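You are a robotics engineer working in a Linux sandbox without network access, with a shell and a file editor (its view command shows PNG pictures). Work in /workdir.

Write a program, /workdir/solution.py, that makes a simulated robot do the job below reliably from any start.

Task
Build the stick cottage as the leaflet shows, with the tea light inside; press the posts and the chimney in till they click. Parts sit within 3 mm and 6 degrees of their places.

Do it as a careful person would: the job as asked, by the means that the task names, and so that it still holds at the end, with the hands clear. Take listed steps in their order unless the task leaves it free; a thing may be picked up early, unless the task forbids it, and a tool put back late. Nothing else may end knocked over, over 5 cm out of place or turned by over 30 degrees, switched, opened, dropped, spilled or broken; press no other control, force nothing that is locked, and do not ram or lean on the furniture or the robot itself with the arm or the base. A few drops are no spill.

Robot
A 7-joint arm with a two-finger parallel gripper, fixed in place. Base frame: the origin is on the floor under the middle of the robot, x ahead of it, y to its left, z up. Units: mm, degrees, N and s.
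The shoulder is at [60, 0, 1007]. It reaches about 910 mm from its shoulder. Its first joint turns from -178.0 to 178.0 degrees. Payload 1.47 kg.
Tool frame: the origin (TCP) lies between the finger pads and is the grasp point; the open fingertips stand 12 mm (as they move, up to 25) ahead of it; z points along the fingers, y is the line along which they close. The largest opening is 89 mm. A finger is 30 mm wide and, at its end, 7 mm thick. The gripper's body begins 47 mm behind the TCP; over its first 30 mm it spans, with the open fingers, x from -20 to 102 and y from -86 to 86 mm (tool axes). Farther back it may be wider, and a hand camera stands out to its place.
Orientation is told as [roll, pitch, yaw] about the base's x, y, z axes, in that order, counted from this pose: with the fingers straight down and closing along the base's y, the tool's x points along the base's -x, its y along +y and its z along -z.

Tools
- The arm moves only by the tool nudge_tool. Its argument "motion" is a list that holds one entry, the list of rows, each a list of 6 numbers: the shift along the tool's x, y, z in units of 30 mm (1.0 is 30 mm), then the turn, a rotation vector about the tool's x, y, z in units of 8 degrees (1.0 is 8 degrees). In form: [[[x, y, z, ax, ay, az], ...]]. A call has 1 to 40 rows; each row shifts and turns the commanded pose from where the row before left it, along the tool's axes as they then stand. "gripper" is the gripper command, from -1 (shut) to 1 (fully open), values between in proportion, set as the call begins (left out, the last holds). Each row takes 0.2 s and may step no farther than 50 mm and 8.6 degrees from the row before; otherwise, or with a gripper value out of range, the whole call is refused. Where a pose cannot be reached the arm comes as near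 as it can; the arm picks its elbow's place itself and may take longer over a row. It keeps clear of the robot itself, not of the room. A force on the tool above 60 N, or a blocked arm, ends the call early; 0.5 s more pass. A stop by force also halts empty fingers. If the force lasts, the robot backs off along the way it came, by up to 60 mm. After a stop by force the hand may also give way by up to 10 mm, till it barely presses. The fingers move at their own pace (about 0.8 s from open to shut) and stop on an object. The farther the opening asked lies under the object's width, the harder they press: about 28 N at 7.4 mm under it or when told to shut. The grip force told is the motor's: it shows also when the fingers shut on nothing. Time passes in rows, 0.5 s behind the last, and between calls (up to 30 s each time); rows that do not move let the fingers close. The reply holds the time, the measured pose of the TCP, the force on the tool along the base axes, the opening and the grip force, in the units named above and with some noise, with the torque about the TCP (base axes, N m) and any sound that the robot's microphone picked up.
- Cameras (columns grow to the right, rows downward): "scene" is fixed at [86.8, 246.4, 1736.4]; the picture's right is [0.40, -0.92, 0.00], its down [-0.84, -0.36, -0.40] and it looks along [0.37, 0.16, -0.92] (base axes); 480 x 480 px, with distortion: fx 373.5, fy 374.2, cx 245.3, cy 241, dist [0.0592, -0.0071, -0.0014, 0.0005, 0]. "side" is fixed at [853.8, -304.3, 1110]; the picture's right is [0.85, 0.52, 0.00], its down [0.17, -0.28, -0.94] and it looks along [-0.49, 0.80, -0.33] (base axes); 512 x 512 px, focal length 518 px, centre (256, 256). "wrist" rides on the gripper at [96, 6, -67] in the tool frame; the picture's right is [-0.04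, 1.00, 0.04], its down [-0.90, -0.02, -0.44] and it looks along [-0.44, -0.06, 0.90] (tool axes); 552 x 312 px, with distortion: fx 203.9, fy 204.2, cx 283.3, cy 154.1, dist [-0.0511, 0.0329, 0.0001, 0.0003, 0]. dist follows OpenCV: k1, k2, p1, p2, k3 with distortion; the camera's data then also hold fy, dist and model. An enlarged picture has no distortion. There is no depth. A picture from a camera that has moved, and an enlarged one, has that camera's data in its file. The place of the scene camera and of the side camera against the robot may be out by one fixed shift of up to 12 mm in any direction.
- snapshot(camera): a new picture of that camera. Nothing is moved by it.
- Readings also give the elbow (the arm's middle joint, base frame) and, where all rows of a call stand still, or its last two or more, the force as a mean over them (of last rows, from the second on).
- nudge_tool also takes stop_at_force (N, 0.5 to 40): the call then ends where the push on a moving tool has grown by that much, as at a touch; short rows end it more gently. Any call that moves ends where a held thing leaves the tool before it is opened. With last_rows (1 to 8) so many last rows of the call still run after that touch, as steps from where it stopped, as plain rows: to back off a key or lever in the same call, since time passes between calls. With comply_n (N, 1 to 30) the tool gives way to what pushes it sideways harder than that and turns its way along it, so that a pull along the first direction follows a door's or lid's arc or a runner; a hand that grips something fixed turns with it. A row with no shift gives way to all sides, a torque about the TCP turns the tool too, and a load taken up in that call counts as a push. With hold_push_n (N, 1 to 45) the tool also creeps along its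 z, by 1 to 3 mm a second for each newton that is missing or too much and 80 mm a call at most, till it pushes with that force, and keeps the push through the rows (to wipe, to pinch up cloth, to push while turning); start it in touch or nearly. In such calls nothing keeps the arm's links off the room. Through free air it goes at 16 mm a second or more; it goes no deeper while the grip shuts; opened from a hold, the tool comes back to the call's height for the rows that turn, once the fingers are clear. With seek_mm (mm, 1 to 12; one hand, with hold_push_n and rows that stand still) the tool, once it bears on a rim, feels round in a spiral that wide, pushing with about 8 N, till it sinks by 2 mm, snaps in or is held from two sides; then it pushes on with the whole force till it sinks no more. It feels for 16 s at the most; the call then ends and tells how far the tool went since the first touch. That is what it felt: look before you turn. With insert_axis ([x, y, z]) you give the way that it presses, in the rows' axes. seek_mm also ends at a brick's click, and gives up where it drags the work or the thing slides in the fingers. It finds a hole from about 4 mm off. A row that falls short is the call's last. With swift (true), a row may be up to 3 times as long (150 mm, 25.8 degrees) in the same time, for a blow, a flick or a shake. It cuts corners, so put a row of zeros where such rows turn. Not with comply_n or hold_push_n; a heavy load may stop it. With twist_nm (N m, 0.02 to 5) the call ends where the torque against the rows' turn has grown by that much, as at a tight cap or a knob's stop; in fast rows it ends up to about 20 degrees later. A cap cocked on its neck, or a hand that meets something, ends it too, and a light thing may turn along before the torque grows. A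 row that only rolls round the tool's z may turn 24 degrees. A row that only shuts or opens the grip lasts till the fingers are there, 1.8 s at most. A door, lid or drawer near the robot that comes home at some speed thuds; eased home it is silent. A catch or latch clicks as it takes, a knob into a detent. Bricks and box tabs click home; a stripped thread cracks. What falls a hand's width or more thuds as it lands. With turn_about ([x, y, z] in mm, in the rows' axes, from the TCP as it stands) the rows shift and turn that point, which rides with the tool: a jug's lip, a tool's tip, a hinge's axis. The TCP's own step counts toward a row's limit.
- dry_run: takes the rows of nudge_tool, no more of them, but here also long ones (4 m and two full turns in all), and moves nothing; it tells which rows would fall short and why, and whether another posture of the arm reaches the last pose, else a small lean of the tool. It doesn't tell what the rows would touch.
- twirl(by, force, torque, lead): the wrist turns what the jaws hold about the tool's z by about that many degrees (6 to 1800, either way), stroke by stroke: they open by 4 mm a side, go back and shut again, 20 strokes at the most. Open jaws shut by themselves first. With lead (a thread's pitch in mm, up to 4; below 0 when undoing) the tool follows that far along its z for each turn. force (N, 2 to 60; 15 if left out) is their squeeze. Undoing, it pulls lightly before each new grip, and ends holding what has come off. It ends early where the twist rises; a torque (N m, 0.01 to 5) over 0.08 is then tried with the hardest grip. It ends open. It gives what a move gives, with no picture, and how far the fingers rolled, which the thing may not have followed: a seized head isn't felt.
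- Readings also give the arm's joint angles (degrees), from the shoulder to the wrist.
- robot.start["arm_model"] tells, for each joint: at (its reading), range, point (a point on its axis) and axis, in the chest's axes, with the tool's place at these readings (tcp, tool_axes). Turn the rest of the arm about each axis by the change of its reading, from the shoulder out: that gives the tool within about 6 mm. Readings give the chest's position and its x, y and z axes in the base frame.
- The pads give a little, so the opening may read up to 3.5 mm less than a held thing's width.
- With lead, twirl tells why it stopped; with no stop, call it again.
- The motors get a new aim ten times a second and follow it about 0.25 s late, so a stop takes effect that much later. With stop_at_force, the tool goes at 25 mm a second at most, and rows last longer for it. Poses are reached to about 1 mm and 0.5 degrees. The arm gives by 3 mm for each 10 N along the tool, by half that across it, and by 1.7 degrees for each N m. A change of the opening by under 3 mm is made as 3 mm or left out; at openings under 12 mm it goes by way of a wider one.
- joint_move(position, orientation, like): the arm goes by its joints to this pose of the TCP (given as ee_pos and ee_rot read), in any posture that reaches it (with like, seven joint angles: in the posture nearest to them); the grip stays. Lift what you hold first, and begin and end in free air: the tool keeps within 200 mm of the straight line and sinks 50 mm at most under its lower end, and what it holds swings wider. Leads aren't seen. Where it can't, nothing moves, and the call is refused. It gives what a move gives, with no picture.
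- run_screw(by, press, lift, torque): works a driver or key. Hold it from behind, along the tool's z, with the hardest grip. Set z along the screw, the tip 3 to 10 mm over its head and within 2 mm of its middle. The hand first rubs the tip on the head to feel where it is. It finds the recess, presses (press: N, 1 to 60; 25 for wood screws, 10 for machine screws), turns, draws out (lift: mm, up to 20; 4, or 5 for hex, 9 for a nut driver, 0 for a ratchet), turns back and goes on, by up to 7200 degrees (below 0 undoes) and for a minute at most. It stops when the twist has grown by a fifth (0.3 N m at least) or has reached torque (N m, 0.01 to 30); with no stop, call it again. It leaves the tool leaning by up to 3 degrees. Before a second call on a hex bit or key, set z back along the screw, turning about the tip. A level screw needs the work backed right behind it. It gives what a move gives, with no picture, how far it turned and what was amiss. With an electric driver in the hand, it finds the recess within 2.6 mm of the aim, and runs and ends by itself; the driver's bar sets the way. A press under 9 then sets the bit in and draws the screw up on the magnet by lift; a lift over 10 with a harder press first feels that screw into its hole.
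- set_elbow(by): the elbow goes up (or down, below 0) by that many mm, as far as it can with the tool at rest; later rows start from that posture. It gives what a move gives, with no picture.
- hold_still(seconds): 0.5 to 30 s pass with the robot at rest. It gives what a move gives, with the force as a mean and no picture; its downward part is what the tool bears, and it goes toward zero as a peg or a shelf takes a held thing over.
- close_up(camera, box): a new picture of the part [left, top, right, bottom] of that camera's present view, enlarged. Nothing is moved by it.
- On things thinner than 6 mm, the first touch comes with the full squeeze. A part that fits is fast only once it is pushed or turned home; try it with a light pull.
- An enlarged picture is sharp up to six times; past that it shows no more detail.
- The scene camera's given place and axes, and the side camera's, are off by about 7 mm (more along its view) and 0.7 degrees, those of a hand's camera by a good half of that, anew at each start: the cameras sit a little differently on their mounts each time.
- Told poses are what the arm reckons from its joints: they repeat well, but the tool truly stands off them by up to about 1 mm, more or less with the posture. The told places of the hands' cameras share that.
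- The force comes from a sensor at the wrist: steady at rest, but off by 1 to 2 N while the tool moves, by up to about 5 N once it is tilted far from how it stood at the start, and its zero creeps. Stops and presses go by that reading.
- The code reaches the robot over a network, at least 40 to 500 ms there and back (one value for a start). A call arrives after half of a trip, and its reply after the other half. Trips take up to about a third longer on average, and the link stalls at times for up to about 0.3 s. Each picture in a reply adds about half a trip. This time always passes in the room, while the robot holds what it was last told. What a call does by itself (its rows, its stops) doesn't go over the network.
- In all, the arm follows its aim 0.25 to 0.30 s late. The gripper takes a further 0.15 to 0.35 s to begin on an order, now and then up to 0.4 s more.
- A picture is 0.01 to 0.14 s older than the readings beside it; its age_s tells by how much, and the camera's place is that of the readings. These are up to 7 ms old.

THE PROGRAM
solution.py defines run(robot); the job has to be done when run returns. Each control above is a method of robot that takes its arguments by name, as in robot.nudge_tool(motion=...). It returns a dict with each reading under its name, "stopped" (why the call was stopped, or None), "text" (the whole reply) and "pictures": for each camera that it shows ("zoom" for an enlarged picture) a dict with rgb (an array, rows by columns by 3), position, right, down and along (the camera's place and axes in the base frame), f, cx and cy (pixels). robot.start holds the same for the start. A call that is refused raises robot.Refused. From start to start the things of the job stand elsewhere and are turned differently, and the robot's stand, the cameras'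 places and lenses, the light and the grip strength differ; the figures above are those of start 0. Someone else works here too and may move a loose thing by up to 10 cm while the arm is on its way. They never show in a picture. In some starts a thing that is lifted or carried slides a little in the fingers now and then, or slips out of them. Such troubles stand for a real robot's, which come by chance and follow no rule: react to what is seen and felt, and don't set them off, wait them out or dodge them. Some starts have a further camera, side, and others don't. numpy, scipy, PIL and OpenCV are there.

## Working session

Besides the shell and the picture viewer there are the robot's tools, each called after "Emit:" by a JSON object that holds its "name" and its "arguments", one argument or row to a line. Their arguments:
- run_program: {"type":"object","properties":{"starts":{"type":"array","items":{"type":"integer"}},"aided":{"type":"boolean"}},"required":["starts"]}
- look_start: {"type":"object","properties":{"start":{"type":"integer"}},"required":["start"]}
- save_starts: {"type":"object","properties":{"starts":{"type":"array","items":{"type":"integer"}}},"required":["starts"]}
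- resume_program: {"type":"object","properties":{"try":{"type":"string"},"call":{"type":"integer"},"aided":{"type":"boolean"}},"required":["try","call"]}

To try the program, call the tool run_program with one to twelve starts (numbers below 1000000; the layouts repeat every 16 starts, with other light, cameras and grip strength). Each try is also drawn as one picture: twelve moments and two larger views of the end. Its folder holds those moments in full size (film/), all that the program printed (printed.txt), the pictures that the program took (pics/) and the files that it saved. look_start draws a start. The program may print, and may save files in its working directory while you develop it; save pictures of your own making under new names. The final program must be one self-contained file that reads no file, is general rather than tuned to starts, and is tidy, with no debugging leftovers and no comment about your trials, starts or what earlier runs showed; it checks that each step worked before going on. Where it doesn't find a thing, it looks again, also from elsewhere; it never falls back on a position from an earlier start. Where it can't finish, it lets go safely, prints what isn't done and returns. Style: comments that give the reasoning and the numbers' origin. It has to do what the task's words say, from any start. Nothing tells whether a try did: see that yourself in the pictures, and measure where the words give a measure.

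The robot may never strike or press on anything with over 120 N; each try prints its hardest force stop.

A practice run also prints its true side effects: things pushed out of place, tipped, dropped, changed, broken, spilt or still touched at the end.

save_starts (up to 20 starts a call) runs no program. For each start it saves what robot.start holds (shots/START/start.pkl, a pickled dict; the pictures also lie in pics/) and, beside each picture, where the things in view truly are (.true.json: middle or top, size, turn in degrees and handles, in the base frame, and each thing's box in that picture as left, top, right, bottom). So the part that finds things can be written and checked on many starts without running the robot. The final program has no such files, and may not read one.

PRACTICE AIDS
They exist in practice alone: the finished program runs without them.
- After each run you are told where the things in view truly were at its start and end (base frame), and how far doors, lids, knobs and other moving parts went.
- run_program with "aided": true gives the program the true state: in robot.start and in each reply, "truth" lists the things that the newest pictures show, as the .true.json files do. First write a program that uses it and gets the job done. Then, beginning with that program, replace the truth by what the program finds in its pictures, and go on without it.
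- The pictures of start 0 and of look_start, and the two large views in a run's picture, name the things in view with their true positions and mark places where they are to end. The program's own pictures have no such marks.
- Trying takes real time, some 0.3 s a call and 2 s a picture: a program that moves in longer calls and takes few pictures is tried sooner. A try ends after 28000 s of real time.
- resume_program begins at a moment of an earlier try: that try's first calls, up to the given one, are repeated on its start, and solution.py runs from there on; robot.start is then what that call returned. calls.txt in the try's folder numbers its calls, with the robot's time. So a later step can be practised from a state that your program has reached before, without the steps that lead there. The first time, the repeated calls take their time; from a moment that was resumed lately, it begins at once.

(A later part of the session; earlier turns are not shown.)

```bash
cd /workdir && cat src/80_builder.py
```

```text
# ----------------------------------------------------------------------------
# Building: find a part, take it, set it in, see that it sits.
# ----------------------------------------------------------------------------

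SURE = 0.58   # how well a part has to show to count as found
HOVER = 55    # from this far back the fingertips clear a post's pin, and the camera sees a whole panel


class Builder:
    def __init__(self, arm, scene):
        self.arm, self.scene, self.pilot = arm, scene, Pilot(arm, scene)
        self.shunned = []     # tool poses that led nowhere in the present step
        self.grasped = None   # how the held part lay in the tool frame when the fingers closed

    # Seeing ------------------------------------------------------------------

    def on_kit(self, x, y):
        return apply(self.scene.kit, np.array([x, y, 30]) * self.scene.scale)

    def survey(self):
        """Find all parts before touching any, so that the hand knows what to keep clear of."""
        scene = self.scene
        views = [view for at in ((-300, -10), (0, -70), (320, -20)) for view in self.pilot.look_round(self.on_kit(*at), 330)]
        for part in scene.parts:
            part.pose, quality = spot(part, views, scene, scene.kit[:3, 3], 620, scene.free_holders(part))
            note('spotted', part.name, float(quality))  #DBG
            if quality < SURE:
                part.lose()
        for part in scene.parts:
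            if part.pose is None:
                self.search(part)

    def search(self, part, hunches=()):
        """Look for a part from all sides: first where it was last seen, then all over the kit."""
        places = [self.on_kit(x, y) for x in (-380, -190, 0, 190, 380) for y in (-110, 70)]
        if part.last_seen is not None:
            last = np.r_[apply(part.last_seen, part.shape.middle)[:2], places[0][2]]
            places = [last] + sorted(places, key=lambda place: norm(place - last))
        views = []
        for place in places:
            views = views[-32:] + self.pilot.look_round(place, 280)
            T, quality = spot(part, views, self.scene, place, 260, hunches)
            note('searched', part.name, float(quality), T is not None and apply(T, part.shape.middle))  #DBG
            if quality >= SURE:
                part.pose = T
                return
        raise Hopeless(f"the {part.name} is nowhere to be seen")

    def confirm(self, part, views, slack=(2, 2, 0.7, 1, 1, 4)):
        """Add a picture from where the hand is and refine the part's pose by all of them."""
        others = self.scene.things(part)
        views.append(self.arm.look(part.corners))
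        T, share = fit(part.shape, part.pose, views, others, slack)
        note('confirm', offset(part.pose, T), share)  #DBG
        if any(belied(view, part.shape, T, others) for view in views):
            part.lose()
            raise Mishap(f"the {part.name} isn't where it was")
        part.pose = self.scene.grounded(part, T)

    def check_hold(self):
        """See how the part lies in the fingers now: it may have tipped, slid or turned between the pads."""
        arm, part = self.arm, self.arm.held
        others, expected = self.scene.things(part), arm.tool @ self.grasped
        view = arm.look(apply(expected, part.shape.hull), 14)
        keep('hold', name=part.name, H=self.grasped, poses=[p.pose for p in self.scene.parts], index=self.scene.parts.index(part))  #DBG
        in_hand = see_hold(view, part, arm.tool, self.grasped, others)
        note('SLID' if gap(self.grasped, in_hand)[0] > 2 else 'hold', offset(self.grasped, in_hand))  #DBG
        if belied(view, part.shape, arm.tool @ in_hand, others):
            raise Mishap(f"the {part.name} doesn't show in the fingers")
        arm.in_hand = in_hand

    def check_host(self, host):
        """See the baseboard or roof from the posture in which the part will go in. That takes out the arm's own
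        error there, and whatever the kit has crept under the presses."""
        arm = self.arm
        others = self.scene.things(host, arm.held) + [(arm.held.shape, arm.tool @ arm.in_hand)]
        T, share = fit(host.shape, host.pose, [arm.look(host.corners)], others, (1.5, 1.5, 0.05, 0.02, 0.02, 0.15), (3, 2, 1, 0.6))
        note('host', offset(host.pose, T), share)  #DBG
        if share > 0.4:
            host.pose = T

    # Handling ----------------------------------------------------------------

    def approach(self, goal, start, opening=None):
        """Go to the start of a straight way to the goal; a goal that the arm can't get to is not planned again."""
        try:
            self.pilot.go(start, opening, onward=line_to(start, goal))
        except NoWay:
            self.shunned.append(goal)
            raise

    def take(self, part, plan):
        arm, views = self.arm, []
        pick = part.pose @ plan.taking
        self.approach(pick, backed_off(pick, HOVER), plan.approach)
        self.confirm(part, views)
        pick = part.pose @ plan.taking
        arm.move(backed_off(pick, 40), rest=0)
        if arm.move(pick, step=5, touch=5) and gap(arm.tool, pick)[0] > 3:
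            part.lose()
            raise Mishap(f"the hand met something on its way to the {part.name}")
        self.confirm(part, views)   # someone may have moved it meanwhile
        # Closing centres the part and turns it to the pads; in their plane it stays as it was seen.
        miss = offset(np.eye(4), inv(part.pose @ plan.taking) @ arm.tool) * (1, 0, 1, 0, 1, 0)
        arm.set_opening(0)
        # A part taken askew may turn all the way only once it is off the ground.
        if not max(1, plan.width - 4.5) < arm.opening < plan.width + 4 + 0.3 * gap(plan.taking, plan.hold)[1]:
            part.lose()
            arm.set_opening(plan.approach)
            raise Mishap(f"the fingers didn't close on the {part.name}")
        self.grasped = inv(plan.hold @ nudged(np.eye(4), miss))
        arm.held, arm.in_hand = part, self.grasped
        if arm.move(raised(arm.aim, max(30, part.kind.entry + 4)), step=5, touch=15):
            self.shunned.append(pick)
            self.let_go(plan.approach)
            raise Mishap(f"the {part.name} doesn't come free")
        arm.clicked = False

    def lower(self, tool, entry):
        """Go down to this pose, easing over chamfers and through tight grooves. Gives how far short the tool ends."""
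        arm, foot = self.arm, self.arm.in_hand[:3, 3]

        def short():
            return apply(arm.tool, foot) - apply(tool, foot)

        for _ in range(12):
            inside = short()[2] < entry - 10   # grooves rub with up to 4 N
            if not arm.move(shift(*short()[:2], -2) @ tool, step=4 if inside else 2.5, touch=7 if inside else 3):
                break
            if short()[2] < 2.5 or arm.push(6, arm.tool[2, 3] - 3) or short()[2] < 2.5:
                break
        note('lowered', short())  #DBG
        return short()[2]

    def put(self, plan, host, seat, press=False):
        """Set the held part into a seat on the host, and let go."""
        arm, part = self.arm, self.arm.held
        entry = part.kind.entry * self.scene.scale

        def tool(height):
            return raised(host.pose @ seat @ plan.spin @ inv(arm.in_hand), height)

        self.approach(tool(plan.short), tool(entry + 22))
        # If it doesn't go in where it is seen to belong, try round about: most of all along the pads.
        for along, across in ((0, 0), (0, 0), (1.6, 0), (-1.6, 0), (0, 1.5), (0, -1.5), (3.5, 0), (-3.5, 0)):
            self.check_hold()
            arm.move(tool(entry + 8), step=8)
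            self.check_host(host)
            aside = pose(unit(np.cross(arm.tool[:3, 1], UP)) * along + arm.tool[:3, 1] * across)
            arm.poise(aside @ tool(entry + 3))
            short = self.lower(tool(plan.short), entry - plan.short)
            if short < (entry - plan.short - 3 if press else 3.5):
                if press and not plan.short:   # any farther, and the part is only sliding in the fingers
                    arm.push(30, arm.tool[2, 3] - max(2.5, short))
                return self.let_go(plan.release, host.pose @ seat @ plan.spin)
            # A part that jams well inside rights itself once it is let go; pulling at it would lift the baseboard.
            if short + plan.short < entry - 20 or arm.move(raised(arm.aim, entry + 22 - short - plan.short), step=5, touch=5):
                return self.let_go(plan.release)
        self.shunned.append(tool(plan.short))
        raise Mishap(f"the {part.name} doesn't go in")

    def let_go(self, opening, expected=None):
        """Open the fingers, draw back and see how the part has settled."""
        arm, part, views = self.arm, self.arm.held, []
        part.pose = arm.tool @ arm.in_hand if expected is None else expected
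        arm.held = arm.in_hand = None
        arm.set_opening(opening)
        views.append(arm.look(part.corners))
        arm.move(backed_off(arm.aim, HOVER), step=12)
        self.confirm(part, views, (1, 1, 3, 2, 2, 3))

    def press_home(self, part):
        """Press a part that stands proud in its seat from above, with the fingertips."""
        arm, scene = self.arm, self.scene
        height, opening = part.kind.crown
        top, points = apply(part.pose, (0, 0, height * scene.scale)), scene.obstacles(part)
        options = []
        for side in range(0, 360, 90) if part.kind.folds > 2 else (90, 270):   # across a thin part, not along it
            T = pose(top + fingertip(opening) * UP, hand_facing(heading(part.pose[:3, 0]) + side))
            if room(points, T, opening) > 2 and (q := arm.posture(arm.eased(T, None))) is not None:
                options.append((strain(q) + np.abs(q - arm.joints).max() / 60, side, T))
        if not options:
            return False
        T = min(options)[2]
        self.approach(T, raised(T, 25))
        arm.set_opening(opening)
        arm.poise(raised(T, 12))
        if arm.move(raised(T, -part.kind.entry), step=2.5, touch=3 if part.kind.clicks else 8) and part.kind.clicks:
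            arm.clicked = arm.push(50, arm.tool[2, 3] - 6) or arm.clicked   # no push fit takes over 42 N
        part.pose = raised(part.pose, arm.tool[2, 3] - T[2, 3])
        arm.move(raised(arm.aim, HOVER), step=12)
        self.confirm(part, [], (1, 1, 3, 2, 2, 3))
        return True

    def bring(self, part, host, seat):
        """Move the part to its seat, or, where no single hold will do, to where it can be taken anew."""
        scene, goal = self.scene, host.pose @ seat
        planner = Planner(self.arm, scene, part, self.shunned)
        may_drop = part.kind.entry - 6   # it is guided once it is 6 mm in
        keep('plan', index=scene.parts.index(part), poses=[p.pose for p in scene.parts], seated=[p.seated for p in scene.parts], goal=goal, base=scene.base.pose, n=getattr(self.arm.robot, 'n', 0), shunned=self.shunned)  #DBG
        plan, direct = planner.plan(part.pose, goal, may_drop), True
        cost = plan.cost if plan else np.inf
        if cost > EASY and (detour := planner.detour(part.pose, goal, may_drop, cost)) is not None:
            host, seat, plan, direct = scene.holders, inv(scene.holders.pose) @ detour[0], detour[1], False
        if plan is None:
            raise Hopeless(f"there is no way to take the {part.name} as it lies")
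        note('PLAN', part.name, direct, plan.cost, 'slant', float(slant(part.pose @ plan.taking)), float(slant(host.pose @ seat @ plan.spin @ plan.hold)), 'askew', gap(plan.taking, plan.hold)[1], 'short', plan.short, 'w', plan.width)  #DBG
        for T in (part.pose @ plan.taking, host.pose @ seat @ plan.spin @ plan.hold):
            if not self.arm.can_assume(T):
                self.shunned.append(T)
                raise NoWay("the arm would meet the robot's body")
        self.take(part, plan)
        self.put(plan, host, seat, press=direct and part.kind.clicks)

    def recover(self):
        """After a mishap: get the fingers empty without dropping anything, and the hand clear."""
        arm, part = self.arm, self.arm.held
        if part is not None:
            arm.follow([arm.aim], rest=3)   # on nothing, the fingers will have shut by now
            if arm.opening > 1:
                return self.lay_down()
            part.pose, arm.held, arm.in_hand = arm.tool @ arm.in_hand, None, None
            part.lose()
        if self.scene.floor_room(arm.tool, arm.opening) < 130:
            arm.move(backed_off(arm.aim, HOVER), step=12)

    def lay_down(self):
        """Put the held part down gently: at a waystation if this hold allows one, else as it hangs, on a free spot."""
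        arm, part = self.arm, self.arm.held
        planner = Planner(arm, self.scene, part)
        options = []
        for station, spin in itertools.product(planner.waystations(), part.kind.spins):
            T = station @ spin @ inv(arm.in_hand)
            if (slant(T) < 80 and (berth := planner.berth(T, arm.opening, 5))
                    and (q := planner.posture(T, inv(arm.in_hand), 20)) is not None):
                options.append((slant_cost(T) + berth[0] + strain(q), len(options), T, berth[1]))
        hanging = apply(arm.tool @ arm.in_hand, part.shape.hull)
        options = [option[2:] for option in sorted(options)[:4]]
        options += [(pose(at - (*hanging.mean(0)[:2], hanging[:, 2].min())) @ arm.tool, arm.opening + 12)
                    for at in planner.free_spots()]
        for T, opening in options:
            with suppress(NoWay):
                self.approach(T, raised(T, 40))
                arm.poise(raised(T, 25))
                arm.move(raised(T, -15), step=3, touch=3)
                return self.let_go(opening)
        arm.move(raised(arm.aim, self.scene.levels[0] - hanging[:, 2].min()), step=5, touch=4)
        return self.let_go(arm.opening + 12)

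    # Steps -------------------------------------------------------------------

    def proud(self, part, goal):
        """How far the part stands up out of its seat; infinite if it isn't in it. The task allows 3 mm and
        6 degrees, of which a little is left for the measurement."""
        miss = part.middle - apply(goal, part.shape.middle)
        turned = angle(part.pose[:3, 2], goal[:3, 2])
        if part.kind.folds != ROUND:
            turned = min(gap(part.pose, goal @ spin)[1] for spin in part.kind.spins)
        note('sits', miss, float(turned)) if norm(miss[:2]) < 20 else None  #DBG
        return miss[2] if norm(miss[:2]) < 2.7 and turned < 5 and miss[2] < part.kind.entry - 3 else np.inf

    def carry_out(self, step):
        arm, scene, self.shunned = self.arm, self.scene, []
        host = next(p for p in (scene.base, *scene.parts) if p.name == step.host)
        seat = pose(np.array(step.place) * scene.scale) @ turn(0, 0, step.yaw)
        part = min((p for p in scene.parts if p.name == step.part and not p.seated),
                   key=lambda p: gap(p.pose, host.pose @ seat)[0])
        note('STEP', step.part); self.dev_part = part  #DBG
        arm.clicked = pressed = False
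        for _ in range(14):
            try:
                if arm.held is not None or part.pose is None:
                    self.recover()
                if part.pose is None:
                    self.search(part, [host.pose @ seat, part.last_seen])
                proud = self.proud(part, host.pose @ seat)
                if proud < 2 and (arm.clicked or not part.kind.clicks):
                    part.seated = True
                    return
                pressed = proud < np.inf and not pressed   # where pressing hasn't helped, it is taken out again
                if not (pressed and self.press_home(part)):
                    self.bring(part, host, seat)
            except Mishap as mishap:
                print(f"{step}: {mishap}; trying again")
                note('MISHAP', mishap)  #DBG
        raise Hopeless(f"the {part.name} won't go into its place")
```

```bash
cd /workdir && cat src/10_geometry.py src/15_debug.py src/20_models.py src/25_kinds.py
```

```text
import itertools
from contextlib import suppress
from dataclasses import dataclass
from functools import cached_property, lru_cache

import cv2
import numpy as np
from scipy.optimize import least_squares
from scipy.spatial import ConvexHull, cKDTree
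from scipy.spatial.transform import Rotation

# ----------------------------------------------------------------------------
# Geometry. Poses are 4 x 4 matrices; lengths are in mm, angles in degrees.
# ----------------------------------------------------------------------------

EX, EY, UP = np.eye(3)
inv, norm = np.linalg.inv, np.linalg.norm


def unit(v):
    v = np.asarray(v, float)
    return v / np.maximum(norm(v, axis=-1, keepdims=True), 1e-12)


def pose(position=(0, 0, 0), axes=np.eye(3)):
    T = np.eye(4)
    T[:3, :3], T[:3, 3] = axes, position
    return T


def shift(x, y, z):
    return pose((x, y, z))


def turn(x, y, z):
    """The pure rotation with this rotation vector."""
    return pose(axes=cv2.Rodrigues(np.radians([float(x), y, z]))[0])


def rotvec(T):
    return Rotation.from_matrix(T[:3, :3]).as_rotvec(degrees=True)


def apply(T, points):
    return np.asarray(points, float) @ T[:3, :3].T + T[:3, 3]


def nudged(T, step):
    """T shifted by step[:3] and turned about its origin by step[3:], both in the outer axes."""
    return pose(T[:3, 3] + step[:3], (turn(*step[3:]) @ T)[:3, :3])


def offset(A, B):
    """The step for which nudged(A, step) is B."""
    return np.r_[B[:3, 3] - A[:3, 3], rotvec(B[:3, :3] @ A[:3, :3].T)]


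def gap(A, B):
    """Distance and angle between two poses."""
    step = offset(A, B)
    return norm(step[:3]), norm(step[3:])


def angle(a, b):
    return np.degrees(np.arccos(np.clip(unit(a) @ unit(b), -1, 1)))


def heading(v):
    return np.degrees(np.arctan2(v[1], v[0]))


def raised(T, height):
    return shift(0, 0, height) @ T


def between(points, low, high):
    """Those of the points that lie in the box with these corners."""
    return points[cv2.inRange(points[None], low, high)[0] > 0] if len(points) else points


def box(x, y, z):
    """A box's corners. Each argument is a (low, high) span or a half size."""
    return np.array(list(itertools.product(*[(-a, a) if np.isscalar(a) else a for a in (x, y, z)])), float)


def lathe(*rings, sides=24):
    """Corners of a round body about z from (radius, height) pairs."""
    a = np.arange(sides) * 2 * np.pi / sides
    return np.vstack([np.c_[r * np.cos(a), r * np.sin(a), np.full(sides, float(z))] for r, z in rings])


def oblong(x, y, z):
    """A level rectangle, anticlockwise, from its half sizes and height."""
    return np.array([[-x, -y, z], [x, -y, z], [x, y, z], [-x, y, z]], float)


class Shape:
    """A rigid thing: convex solids (colour, corners) and the rims of its dark holes and grooves
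    (colour around the hole, corners running anticlockwise as seen from outside)."""

    def __init__(self, solids, rims=(), scale=1.0):
        self.solids = [np.asarray(corners, float) * scale for _, corners in solids]
        self.colours = np.array([colour for colour, _ in solids])
        self.corners = np.vstack(self.solids)
        self.hull = self.corners[ConvexHull(self.corners).vertices]
        self.low, self.high = self.corners.min(0), self.corners.max(0)
        self.middle = (self.low + self.high) / 2
        self.radius = norm(self.corners - self.middle, axis=1).max()
        planes, edges, self.triangles = [], [], []
        for colour, corners in zip(self.colours, self.solids):
            hull = ConvexHull(corners)
            faces, face = np.unique(hull.equations.round(4) + 0.0, axis=0, return_inverse=True)
            planes.append(faces)
            self.triangles.extend(corners[hull.simplices])
            for i, k in itertools.product(range(len(face)), range(3)):
                j = hull.neighbors[i, k]
                if i < j and face[i] != face[j]:
                    a, b = corners[np.delete(hull.simplices[i], k)]
                    edges.append((a, b, faces[face[i], :3], faces[face[j], :3], colour, False))
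        for colour, rim in rims:
            rim = rim * scale
            normal = unit(np.cross(rim[1] - rim[0], rim[2] - rim[1]))
            for a, b in zip(rim, np.roll(rim, -1, 0)):
                edges.append((a, b, normal, unit(np.cross(normal, b - a)), colour, True))
        self.planes = np.vstack(planes)
        self.first_plane = np.cumsum([0] + [len(p) for p in planes[:-1]])
        self.edges = [np.array(column) for column in zip(*edges)]

    def depth(self, points):
        """How far the points lie outside (negative: inside); a lower bound near corners."""
        heights = points @ self.planes[:, :3].T + self.planes[:, 3]
        return np.maximum.reduceat(heights, self.first_plane, axis=1).min(1)

    def cast(self, eye, rays):
        """Distance to the first hit of each ray (inf for none) and the colour there."""
        rate = rays @ self.planes[:, :3].T
        rate[np.abs(rate) < 1e-9] = 1e-9
        t = -(self.planes[:, :3] @ eye + self.planes[:, 3]) / rate
        enter = np.maximum.reduceat(np.where(rate < 0, t, 0), self.first_plane, axis=1)
        leave = np.minimum.reduceat(np.where(rate > 0, t, np.inf), self.first_plane, axis=1)
        enter[enter >= leave] = np.inf
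        return enter.min(1), self.colours[enter.argmin(1)]

    @cached_property
    def skin(self):
        """Points some 4 mm apart all over the surface, for clearance checks."""
        points = [self.corners]
        for a, b, c in self.triangles:
            n = int(max(norm(b - a), norm(c - a), norm(c - b)) / 3) + 1
            i, j = np.triu_indices(n + 1)
            points.append(a + np.outer(i / n, b - a) + np.outer(1 - j / n, c - a))
        points = np.vstack(points)
        return np.vstack([points[np.unique(np.floor(points / 4), axis=0, return_index=True)[1]], self.hull])


import time, pickle, traceback
np.set_printoptions(suppress=True, linewidth=250, precision=2)
_LOG = None
_N = [0, time.time()]
def note(*a):
    if _LOG is None:
        if globals().get('VERBOSE'): print(*a)
    else:
        _LOG.write(' '.join(('%.2f' % x) if isinstance(x, float) else str(x) for x in a) + '\n'); _LOG.flush()
_USUAL = {'stopped','text','time_s','ee_pos','ee_rot','wrist_force','ft_torque','width','gripper_force','joint angles','elbow',"joints allow a turn about the tool's z of",'chest position','chest axes','truth','pictures','mean force','arm_model'}
def note_reply(arm, r):
    note('      .%d t%.0f/%.0f' % (getattr(arm.robot,'n',0), r['time_s'], time.time() - _N[1]), r['ee_pos'], r['ee_rot'], 'F', arm.force.round(1), 'w', r['width'], 'q', [int(v) for v in r['joint angles']], (r['stopped'] or '')[:150], {k: v for k, v in r.items() if k not in _USUAL and not k.startswith('stopped')} or '')
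def note_picture(arm, r):
    p = dict(r['pictures']['zoom'])
    if _LOG is not None:
        p['rgb'] = cv2.imencode('.jpg', np.ascontiguousarray(p['rgb']), [1, 97, cv2.IMWRITE_JPEG_SAMPLING_FACTOR, cv2.IMWRITE_JPEG_SAMPLING_FACTOR_444])[1]
        keep('pic', n=_N[0], pic=p, tool=arm.tool, w=arm.opening, C=arm.correction, B=arm.balance, truth=r.get('truth'))
        note('      pic', _N[0]); _N[0] += 1
def keep(what, **k):
    if _LOG is not None:
        with open('log.pkl', 'ab') as f: pickle.dump(dict(k, what=what, at=_N[0]), f)
class Counted:
    def __init__(s, r):
        global _LOG
        _LOG = open('log.txt', 'w')
        s._r = r; s.n = 0; s.start = r.start; s.Refused = r.Refused
    def __getattr__(s, k):
        s.n += 1
        return getattr(s._r, k)


import builtins
def print(*a, **k):
    if _LOG is None or 'trying again' not in str(a[0]): builtins.print(*([str(a[0])[:90]] if _LOG else a), **k)
# ----------------------------------------------------------------------------
# The kit and the hand. Sizes were measured on enlarged pictures and hold for a
# baseboard of 190 x 220; the whole kit is scaled by the baseboard that is seen.
# ----------------------------------------------------------------------------

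SOCKETS = [(-60, 88), (60, 88), (-60, -32), (60, -32)]
RECESS = (0, 28)
SLOTS = [(-52, -92), (52, -92)]


def baseboard_shape(scale):
    """Origin: the middle of the top; y runs from the garden path to the back."""
    rims = [oblong(5.3, 5.3, 0) + (*at, 0) for at in SOCKETS] + [oblong(30.6, 2.6, 0) + (*at, 0) for at in SLOTS]
    rims.append(lathe((19, 0)) + (*RECESS, 0))
    return Shape([("wood", box(95, 110, (-16, -12))), ("green", box(95, 110, (-12, 0))),
                  ("wood", box(13, (-110, -37), (-1, 0.1)))], [("green", rim) for rim in rims], scale)


def holders_shape(scale):
    """The holders on the grey kit board (880 x 320 x 9). Origin: the middle of the board's top."""
    wood = [box(6, span, (0, 20)) + (x + end, y, 0) for x in (-350, -200) for y in (0, 110)
            for end in (-48, 48) for span in ((-9.6, -1.6), (1.6, 9.6))]
    wood += [box(12, 12, (0, 12)) + (x, -115, 0) for x in (-346, -284, -222, -160)]
    wood += [box(36, 9, (0, 10)) + (365, y, 0) for y in (-90, 10)]
    wood += [box(5, 30, (0, 6)) + (x, 20, 0) for x in (-100.5, 100.5)]
    wood += [box(30, 5, (0, 6)) + (0, y, 0) for y in (-95.5, 135.5)]
    wood.append(lathe((10, 0), (10, 12), sides=12) + (245, -105, 0))
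    return Shape([("wood", corners) for corners in wood], scale=scale)


def post_shape(scale):
    """Origin: the shoulder above the tenon. A groove runs up each side and opens out at the top."""
    solids = [("wood", box(8, 8, (0, 78))),
              ("wood", np.vstack([oblong(3.8, 3.8, -11), box(5, 5, (-8.6, 0))])),
              ("wood", lathe((2.6, 78), (1.8, 89), (0.9, 93), sides=10))]
    prong = np.vstack([box((1.5, 8), (1.5, 8), (78, 78)), box((3.8, 8), (3.8, 8), (84, 84))])
    groove = np.array([[8, -1.5, 4], [8, 1.5, 4], [8, 1.5, 78], [8, -1.5, 78]])
    quarters = [turn(0, 0, a) for a in (0, 90, 180, 270)]
    return Shape(solids + [("wood", apply(Q, prong)) for Q in quarters],
                 [("wood", apply(Q, groove)) for Q in quarters], scale)


def slab(profile, thickness):
    """An (x, z) profile given a thickness along y."""
    return np.array([(x, y, z) for x, z in profile for y in (-thickness / 2, thickness / 2)], float)


def arc(x, z, radius, start, points=7):
    return [(x + radius * np.cos(a), z + radius * np.sin(a)) for a in np.radians(np.linspace(0, 180, points) + start)]


def stick(row):
    """A round-ended craft stick, 113.2 x 13.2 x 2.4, lying along x in that row of a stack."""
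    z = 13.2 * (row + 0.5)
    return slab(arc(50, z, 6.6, -90) + arc(-50, z, 6.6, 90), 2.4)


def panel_shape(colour, scale):
    """Origin: the middle of the lower edge. Six round-ended sticks and two battens; both faces are alike."""
    solids = [(colour, stick(row)) for row in range(6)]
    solids += [(colour, box((x - 3, x + 3), 2.6, (1, 78.2))) for x in (-36, 36)]
    if colour == "yellow":
        solids.append(("brown", slab([(-15, 0), (15, 0)] + arc(0, 42, 15, 0), 6)))
    if colour == "teal":
        solids.append(("white", box(18.7, 2.2, (20.9, 58.3))))
    return Shape(solids, scale=scale)


def roof_shape(scale):
    """Origin: the middle of the underside; the ridge runs along y."""
    solids = [("wood", box(76, 70, (0, 3))), ("yellow", slab([(-75, 3), (75, 3), (0, 55.5)], 108)),
              ("brown", box(7, 56, (52, 71)))]
    slope = shift(76, 0, 3) @ turn(0, -55, 0) @ shift(1.1, 0, 0) @ turn(0, 0, 90)
    solids += [("red", apply(slope, stick(row)) * (side, 1, 1)) for row in range(7) for side in (-1, 1)]
    rims = [("wood", lathe((3, 3), sides=12) + (x, y, 0)) for x in (-60, 60) for y in (-60, 60)]
    return Shape(solids, rims + [("brown", lathe((3.3, 71), sides=12))], scale)


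def chimney_shape(scale):
    """Origin: the shoulder above the peg."""
    return Shape([("orange", lathe((8, 0), (8, 22))), ("orange", lathe((9.5, 21), (9.5, 25))),
                  ("wood", lathe((1.5, -9), (3, -6), (3, 0), sides=12))], scale=scale)


def light_shape(scale):
    """Origin: the middle of the underside."""
    return Shape([("white", lathe((16.5, 0), (17.5, 1), (17.5, 19), (16.5, 20))),
                  ("wood", lathe((2.5, 20), (4.5, 26), (3, 33), (0.7, 38), sides=12))], scale=scale)


def fence_shape(scale):
    """Origin: the middle of the lower edge. Four pickets on a bevelled foot, and a rail."""
    solids = [("white", np.vstack([oblong(29, 1, 0), box(30, 2, (2.5, 15))])), ("white", box(30, 2, (29.5, 33.5)))]
    solids += [("white", slab([(x - 5, 14), (x + 5, 14)] + arc(x, 42, 5, 0), 2.4)) for x in (-24, -8, 8, 24)]
    return Shape(solids, scale=scale)


def fingertip(opening):
    """How far the fingertips stand ahead of the TCP: they swing on links of 55 mm."""
    return np.sqrt(55 ** 2 - (opening / 2 - 9) ** 2) - 30


def finger_boxes(opening):
    """Pad, its backing, its joint and two steps of the outer link, for both fingers (tool frame)."""
    y, tip = opening / 2, fingertip(opening)
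    one = [box(15.5, (y, y + 6.5), (tip - 40, tip)), box(8, (y + 6, y + 13.5), (tip - 45, tip - 8)),
           box(15, (y + 3, y + 17), (tip - 75, tip - 39)), box(9, (y + 13, y + 27), (tip - 75, tip - 44)),
           box(9, (y + 25, y + 51 - y / 5), (min(-75, tip - 105), tip - 54))]
    return one + [corners * (1, -1, 1) for corners in one]


# The rest of the hand: the housing (two steps), the block on its back, the camera, its stalk (two steps), the wrist.
HAND_BODY = [box(28, 51, (-85, -47)), box(37, 51, (-150, -85)), box((-56, -30), 18, (-122, -77)),
             box((70, 112), 19, (-104, -61)), box((35, 62), 7, (-130, -100)), box((60, 85), 7, (-115, -85)),
             box(45, 52, (-290, -150))]


@lru_cache(maxsize=32)
def finger_shape(opening):
    return Shape([("black", corners) for corners in finger_boxes(opening)])


@lru_cache(maxsize=32)
def hand_boxes(opening):
    """Middles and half sizes of the hand's boxes, and points along their edges (tool frame)."""
    boxes = np.array(finger_boxes(opening) + HAND_BODY)
    middles, halves = boxes.mean(1), np.ptp(boxes, axis=1) / 2
    grid = np.array(list(itertools.product((-1, -0.5, 0, 0.5, 1), repeat=3)))
    edges = grid[np.sum(np.abs(grid) == 1, axis=1) >= 2]
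    return middles, halves, (middles[:, None] + halves[:, None] * edges).reshape(-1, 3)


# ----------------------------------------------------------------------------
# How each kind of part can lie, be held and go in.
# ----------------------------------------------------------------------------


@dataclass
class Grip:
    """A way to hold a part. The hand may come from any side round the closing axis."""
    anchor: tuple     # the point that should lie between the pads
    axis: np.ndarray  # the fingers close along this
    width: float
    bite: float       # how far the fingertips should pass the anchor
    least: float      # how far within a pad's edges the anchor has to lie at least
    cost: float = 0.0
    askew: int = 0    # a thin part turns to the pads as they close, from this many degrees off


@dataclass
class Kind:
    colour: str       # the paint by which it is spotted
    folds: int        # it looks the same at so many turns about its z
    rests: list       # how else than upright it can lie on a level top
    steady: list      # the ways in which it may be put down there; with none, it is leant on a post
    holders: list     # its poses in the kit board's holders
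    grips: list
    entry: float      # how far it goes into its seat
    crown: tuple      # the height at which, and the opening with which, the fingertips can press on it
    clicks: bool = False
    wobble: int = 0   # by how many degrees it can tip between the shut pads

    @cached_property
    def spins(self):
        return [turn(0, 0, 360 * i / self.folds) for i in range(self.folds)]


ROUND = 24
UPRIGHT, ON_SIDE, ON_HEAD = np.eye(4), turn(90, 0, 0), turn(180, 0, 0)
POST = Kind("wood", 4, rests=[ON_SIDE], steady=[ON_SIDE],
            holders=[shift(x, -115, 13) for x in (-160, -222, -284, -346)],
            grips=[*(Grip((0, 0, z), EY, 16, 14, 2, cost=(70 - z) / 5) for z in range(70, 0, -15)),
                   Grip((0, 0, -7), EY, 10, 3, 2, cost=20)],   # by the tenon
            entry=11, crown=(84, 6), clicks=True)
LIGHT = Kind("white", ROUND, rests=[ON_SIDE, turn(136, 0, 0)], steady=[UPRIGHT, ON_SIDE], holders=[],
             grips=[Grip((0, 0, 16), EY, 35, 6, 1), Grip((0, 0, 5), EY, 35, 6, 1, cost=10)],
             entry=8, crown=(20, 16))
ROOF = Kind("red", 2, rests=[turn(102, 0, 0), turn(0, 138, 0)], steady=[UPRIGHT, turn(102, 0, 0)], holders=[],
            grips=[Grip((0, 0, 64), EX, 14, 5, 1), Grip((0, 40, 64), EX, 14, 5, 1, cost=15),   # by the ridge
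                   *(Grip((x, 63, 1.5), UP, 3, 5, 2, cost=25, askew=12) for x in (-35, 0, 35))],   # by the deck's rim
            entry=9, crown=(71, 0))
CHIMNEY = Kind("orange", ROUND, rests=[turn(85, 0, 0), ON_HEAD], steady=[turn(85, 0, 0)], holders=[],
               grips=[Grip((0, 0, 21), EY, 19, 12, 2), Grip((0, 0, 8), EY, 16, 5, 2, cost=15)],   # cap, shaft
               entry=9, crown=(25, 0), clicks=True, wobble=12)
FENCE = Kind("white", 2, rests=[ON_SIDE], steady=[ON_SIDE], holders=[shift(365, y, 0) for y in (-90, 10)],
             grips=[Grip((0, 0, 33), EY, 4, 8, 2, askew=12),
                    Grip((0, 0, 32), EX, 60, 8, 1, cost=30, askew=18), Grip((0, 0, 9), EX, 60, 8, 1, cost=35, askew=18),   # end to end
                    Grip((22, 0, 9), EY, 4, 8, 2, cost=20, askew=24)],
             entry=12, crown=(47, 12))


def panel_kind(colour):
    return Kind(colour, 2, rests=[ON_SIDE], steady=[], holders=[shift(x, y, 0) for x in (-200, -350) for y in (0, 110)],
                grips=[Grip((0, 0, 71), EY, 2.4, 10, 4, askew=24),   # over the window or door, where the faces are flat
                       *(Grip((36, 0, z), EY, 5.2, 8, 4, cost=15, askew=24) for z in (69, 10)),   # on a batten
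                       *(Grip((x, 0, 39.6), UP, 79.2, 5, 1, cost=30 + x, askew=24) for x in (0, 20, 40))],   # edge to edge
                entry=84, crown=(79.2, 0))
```

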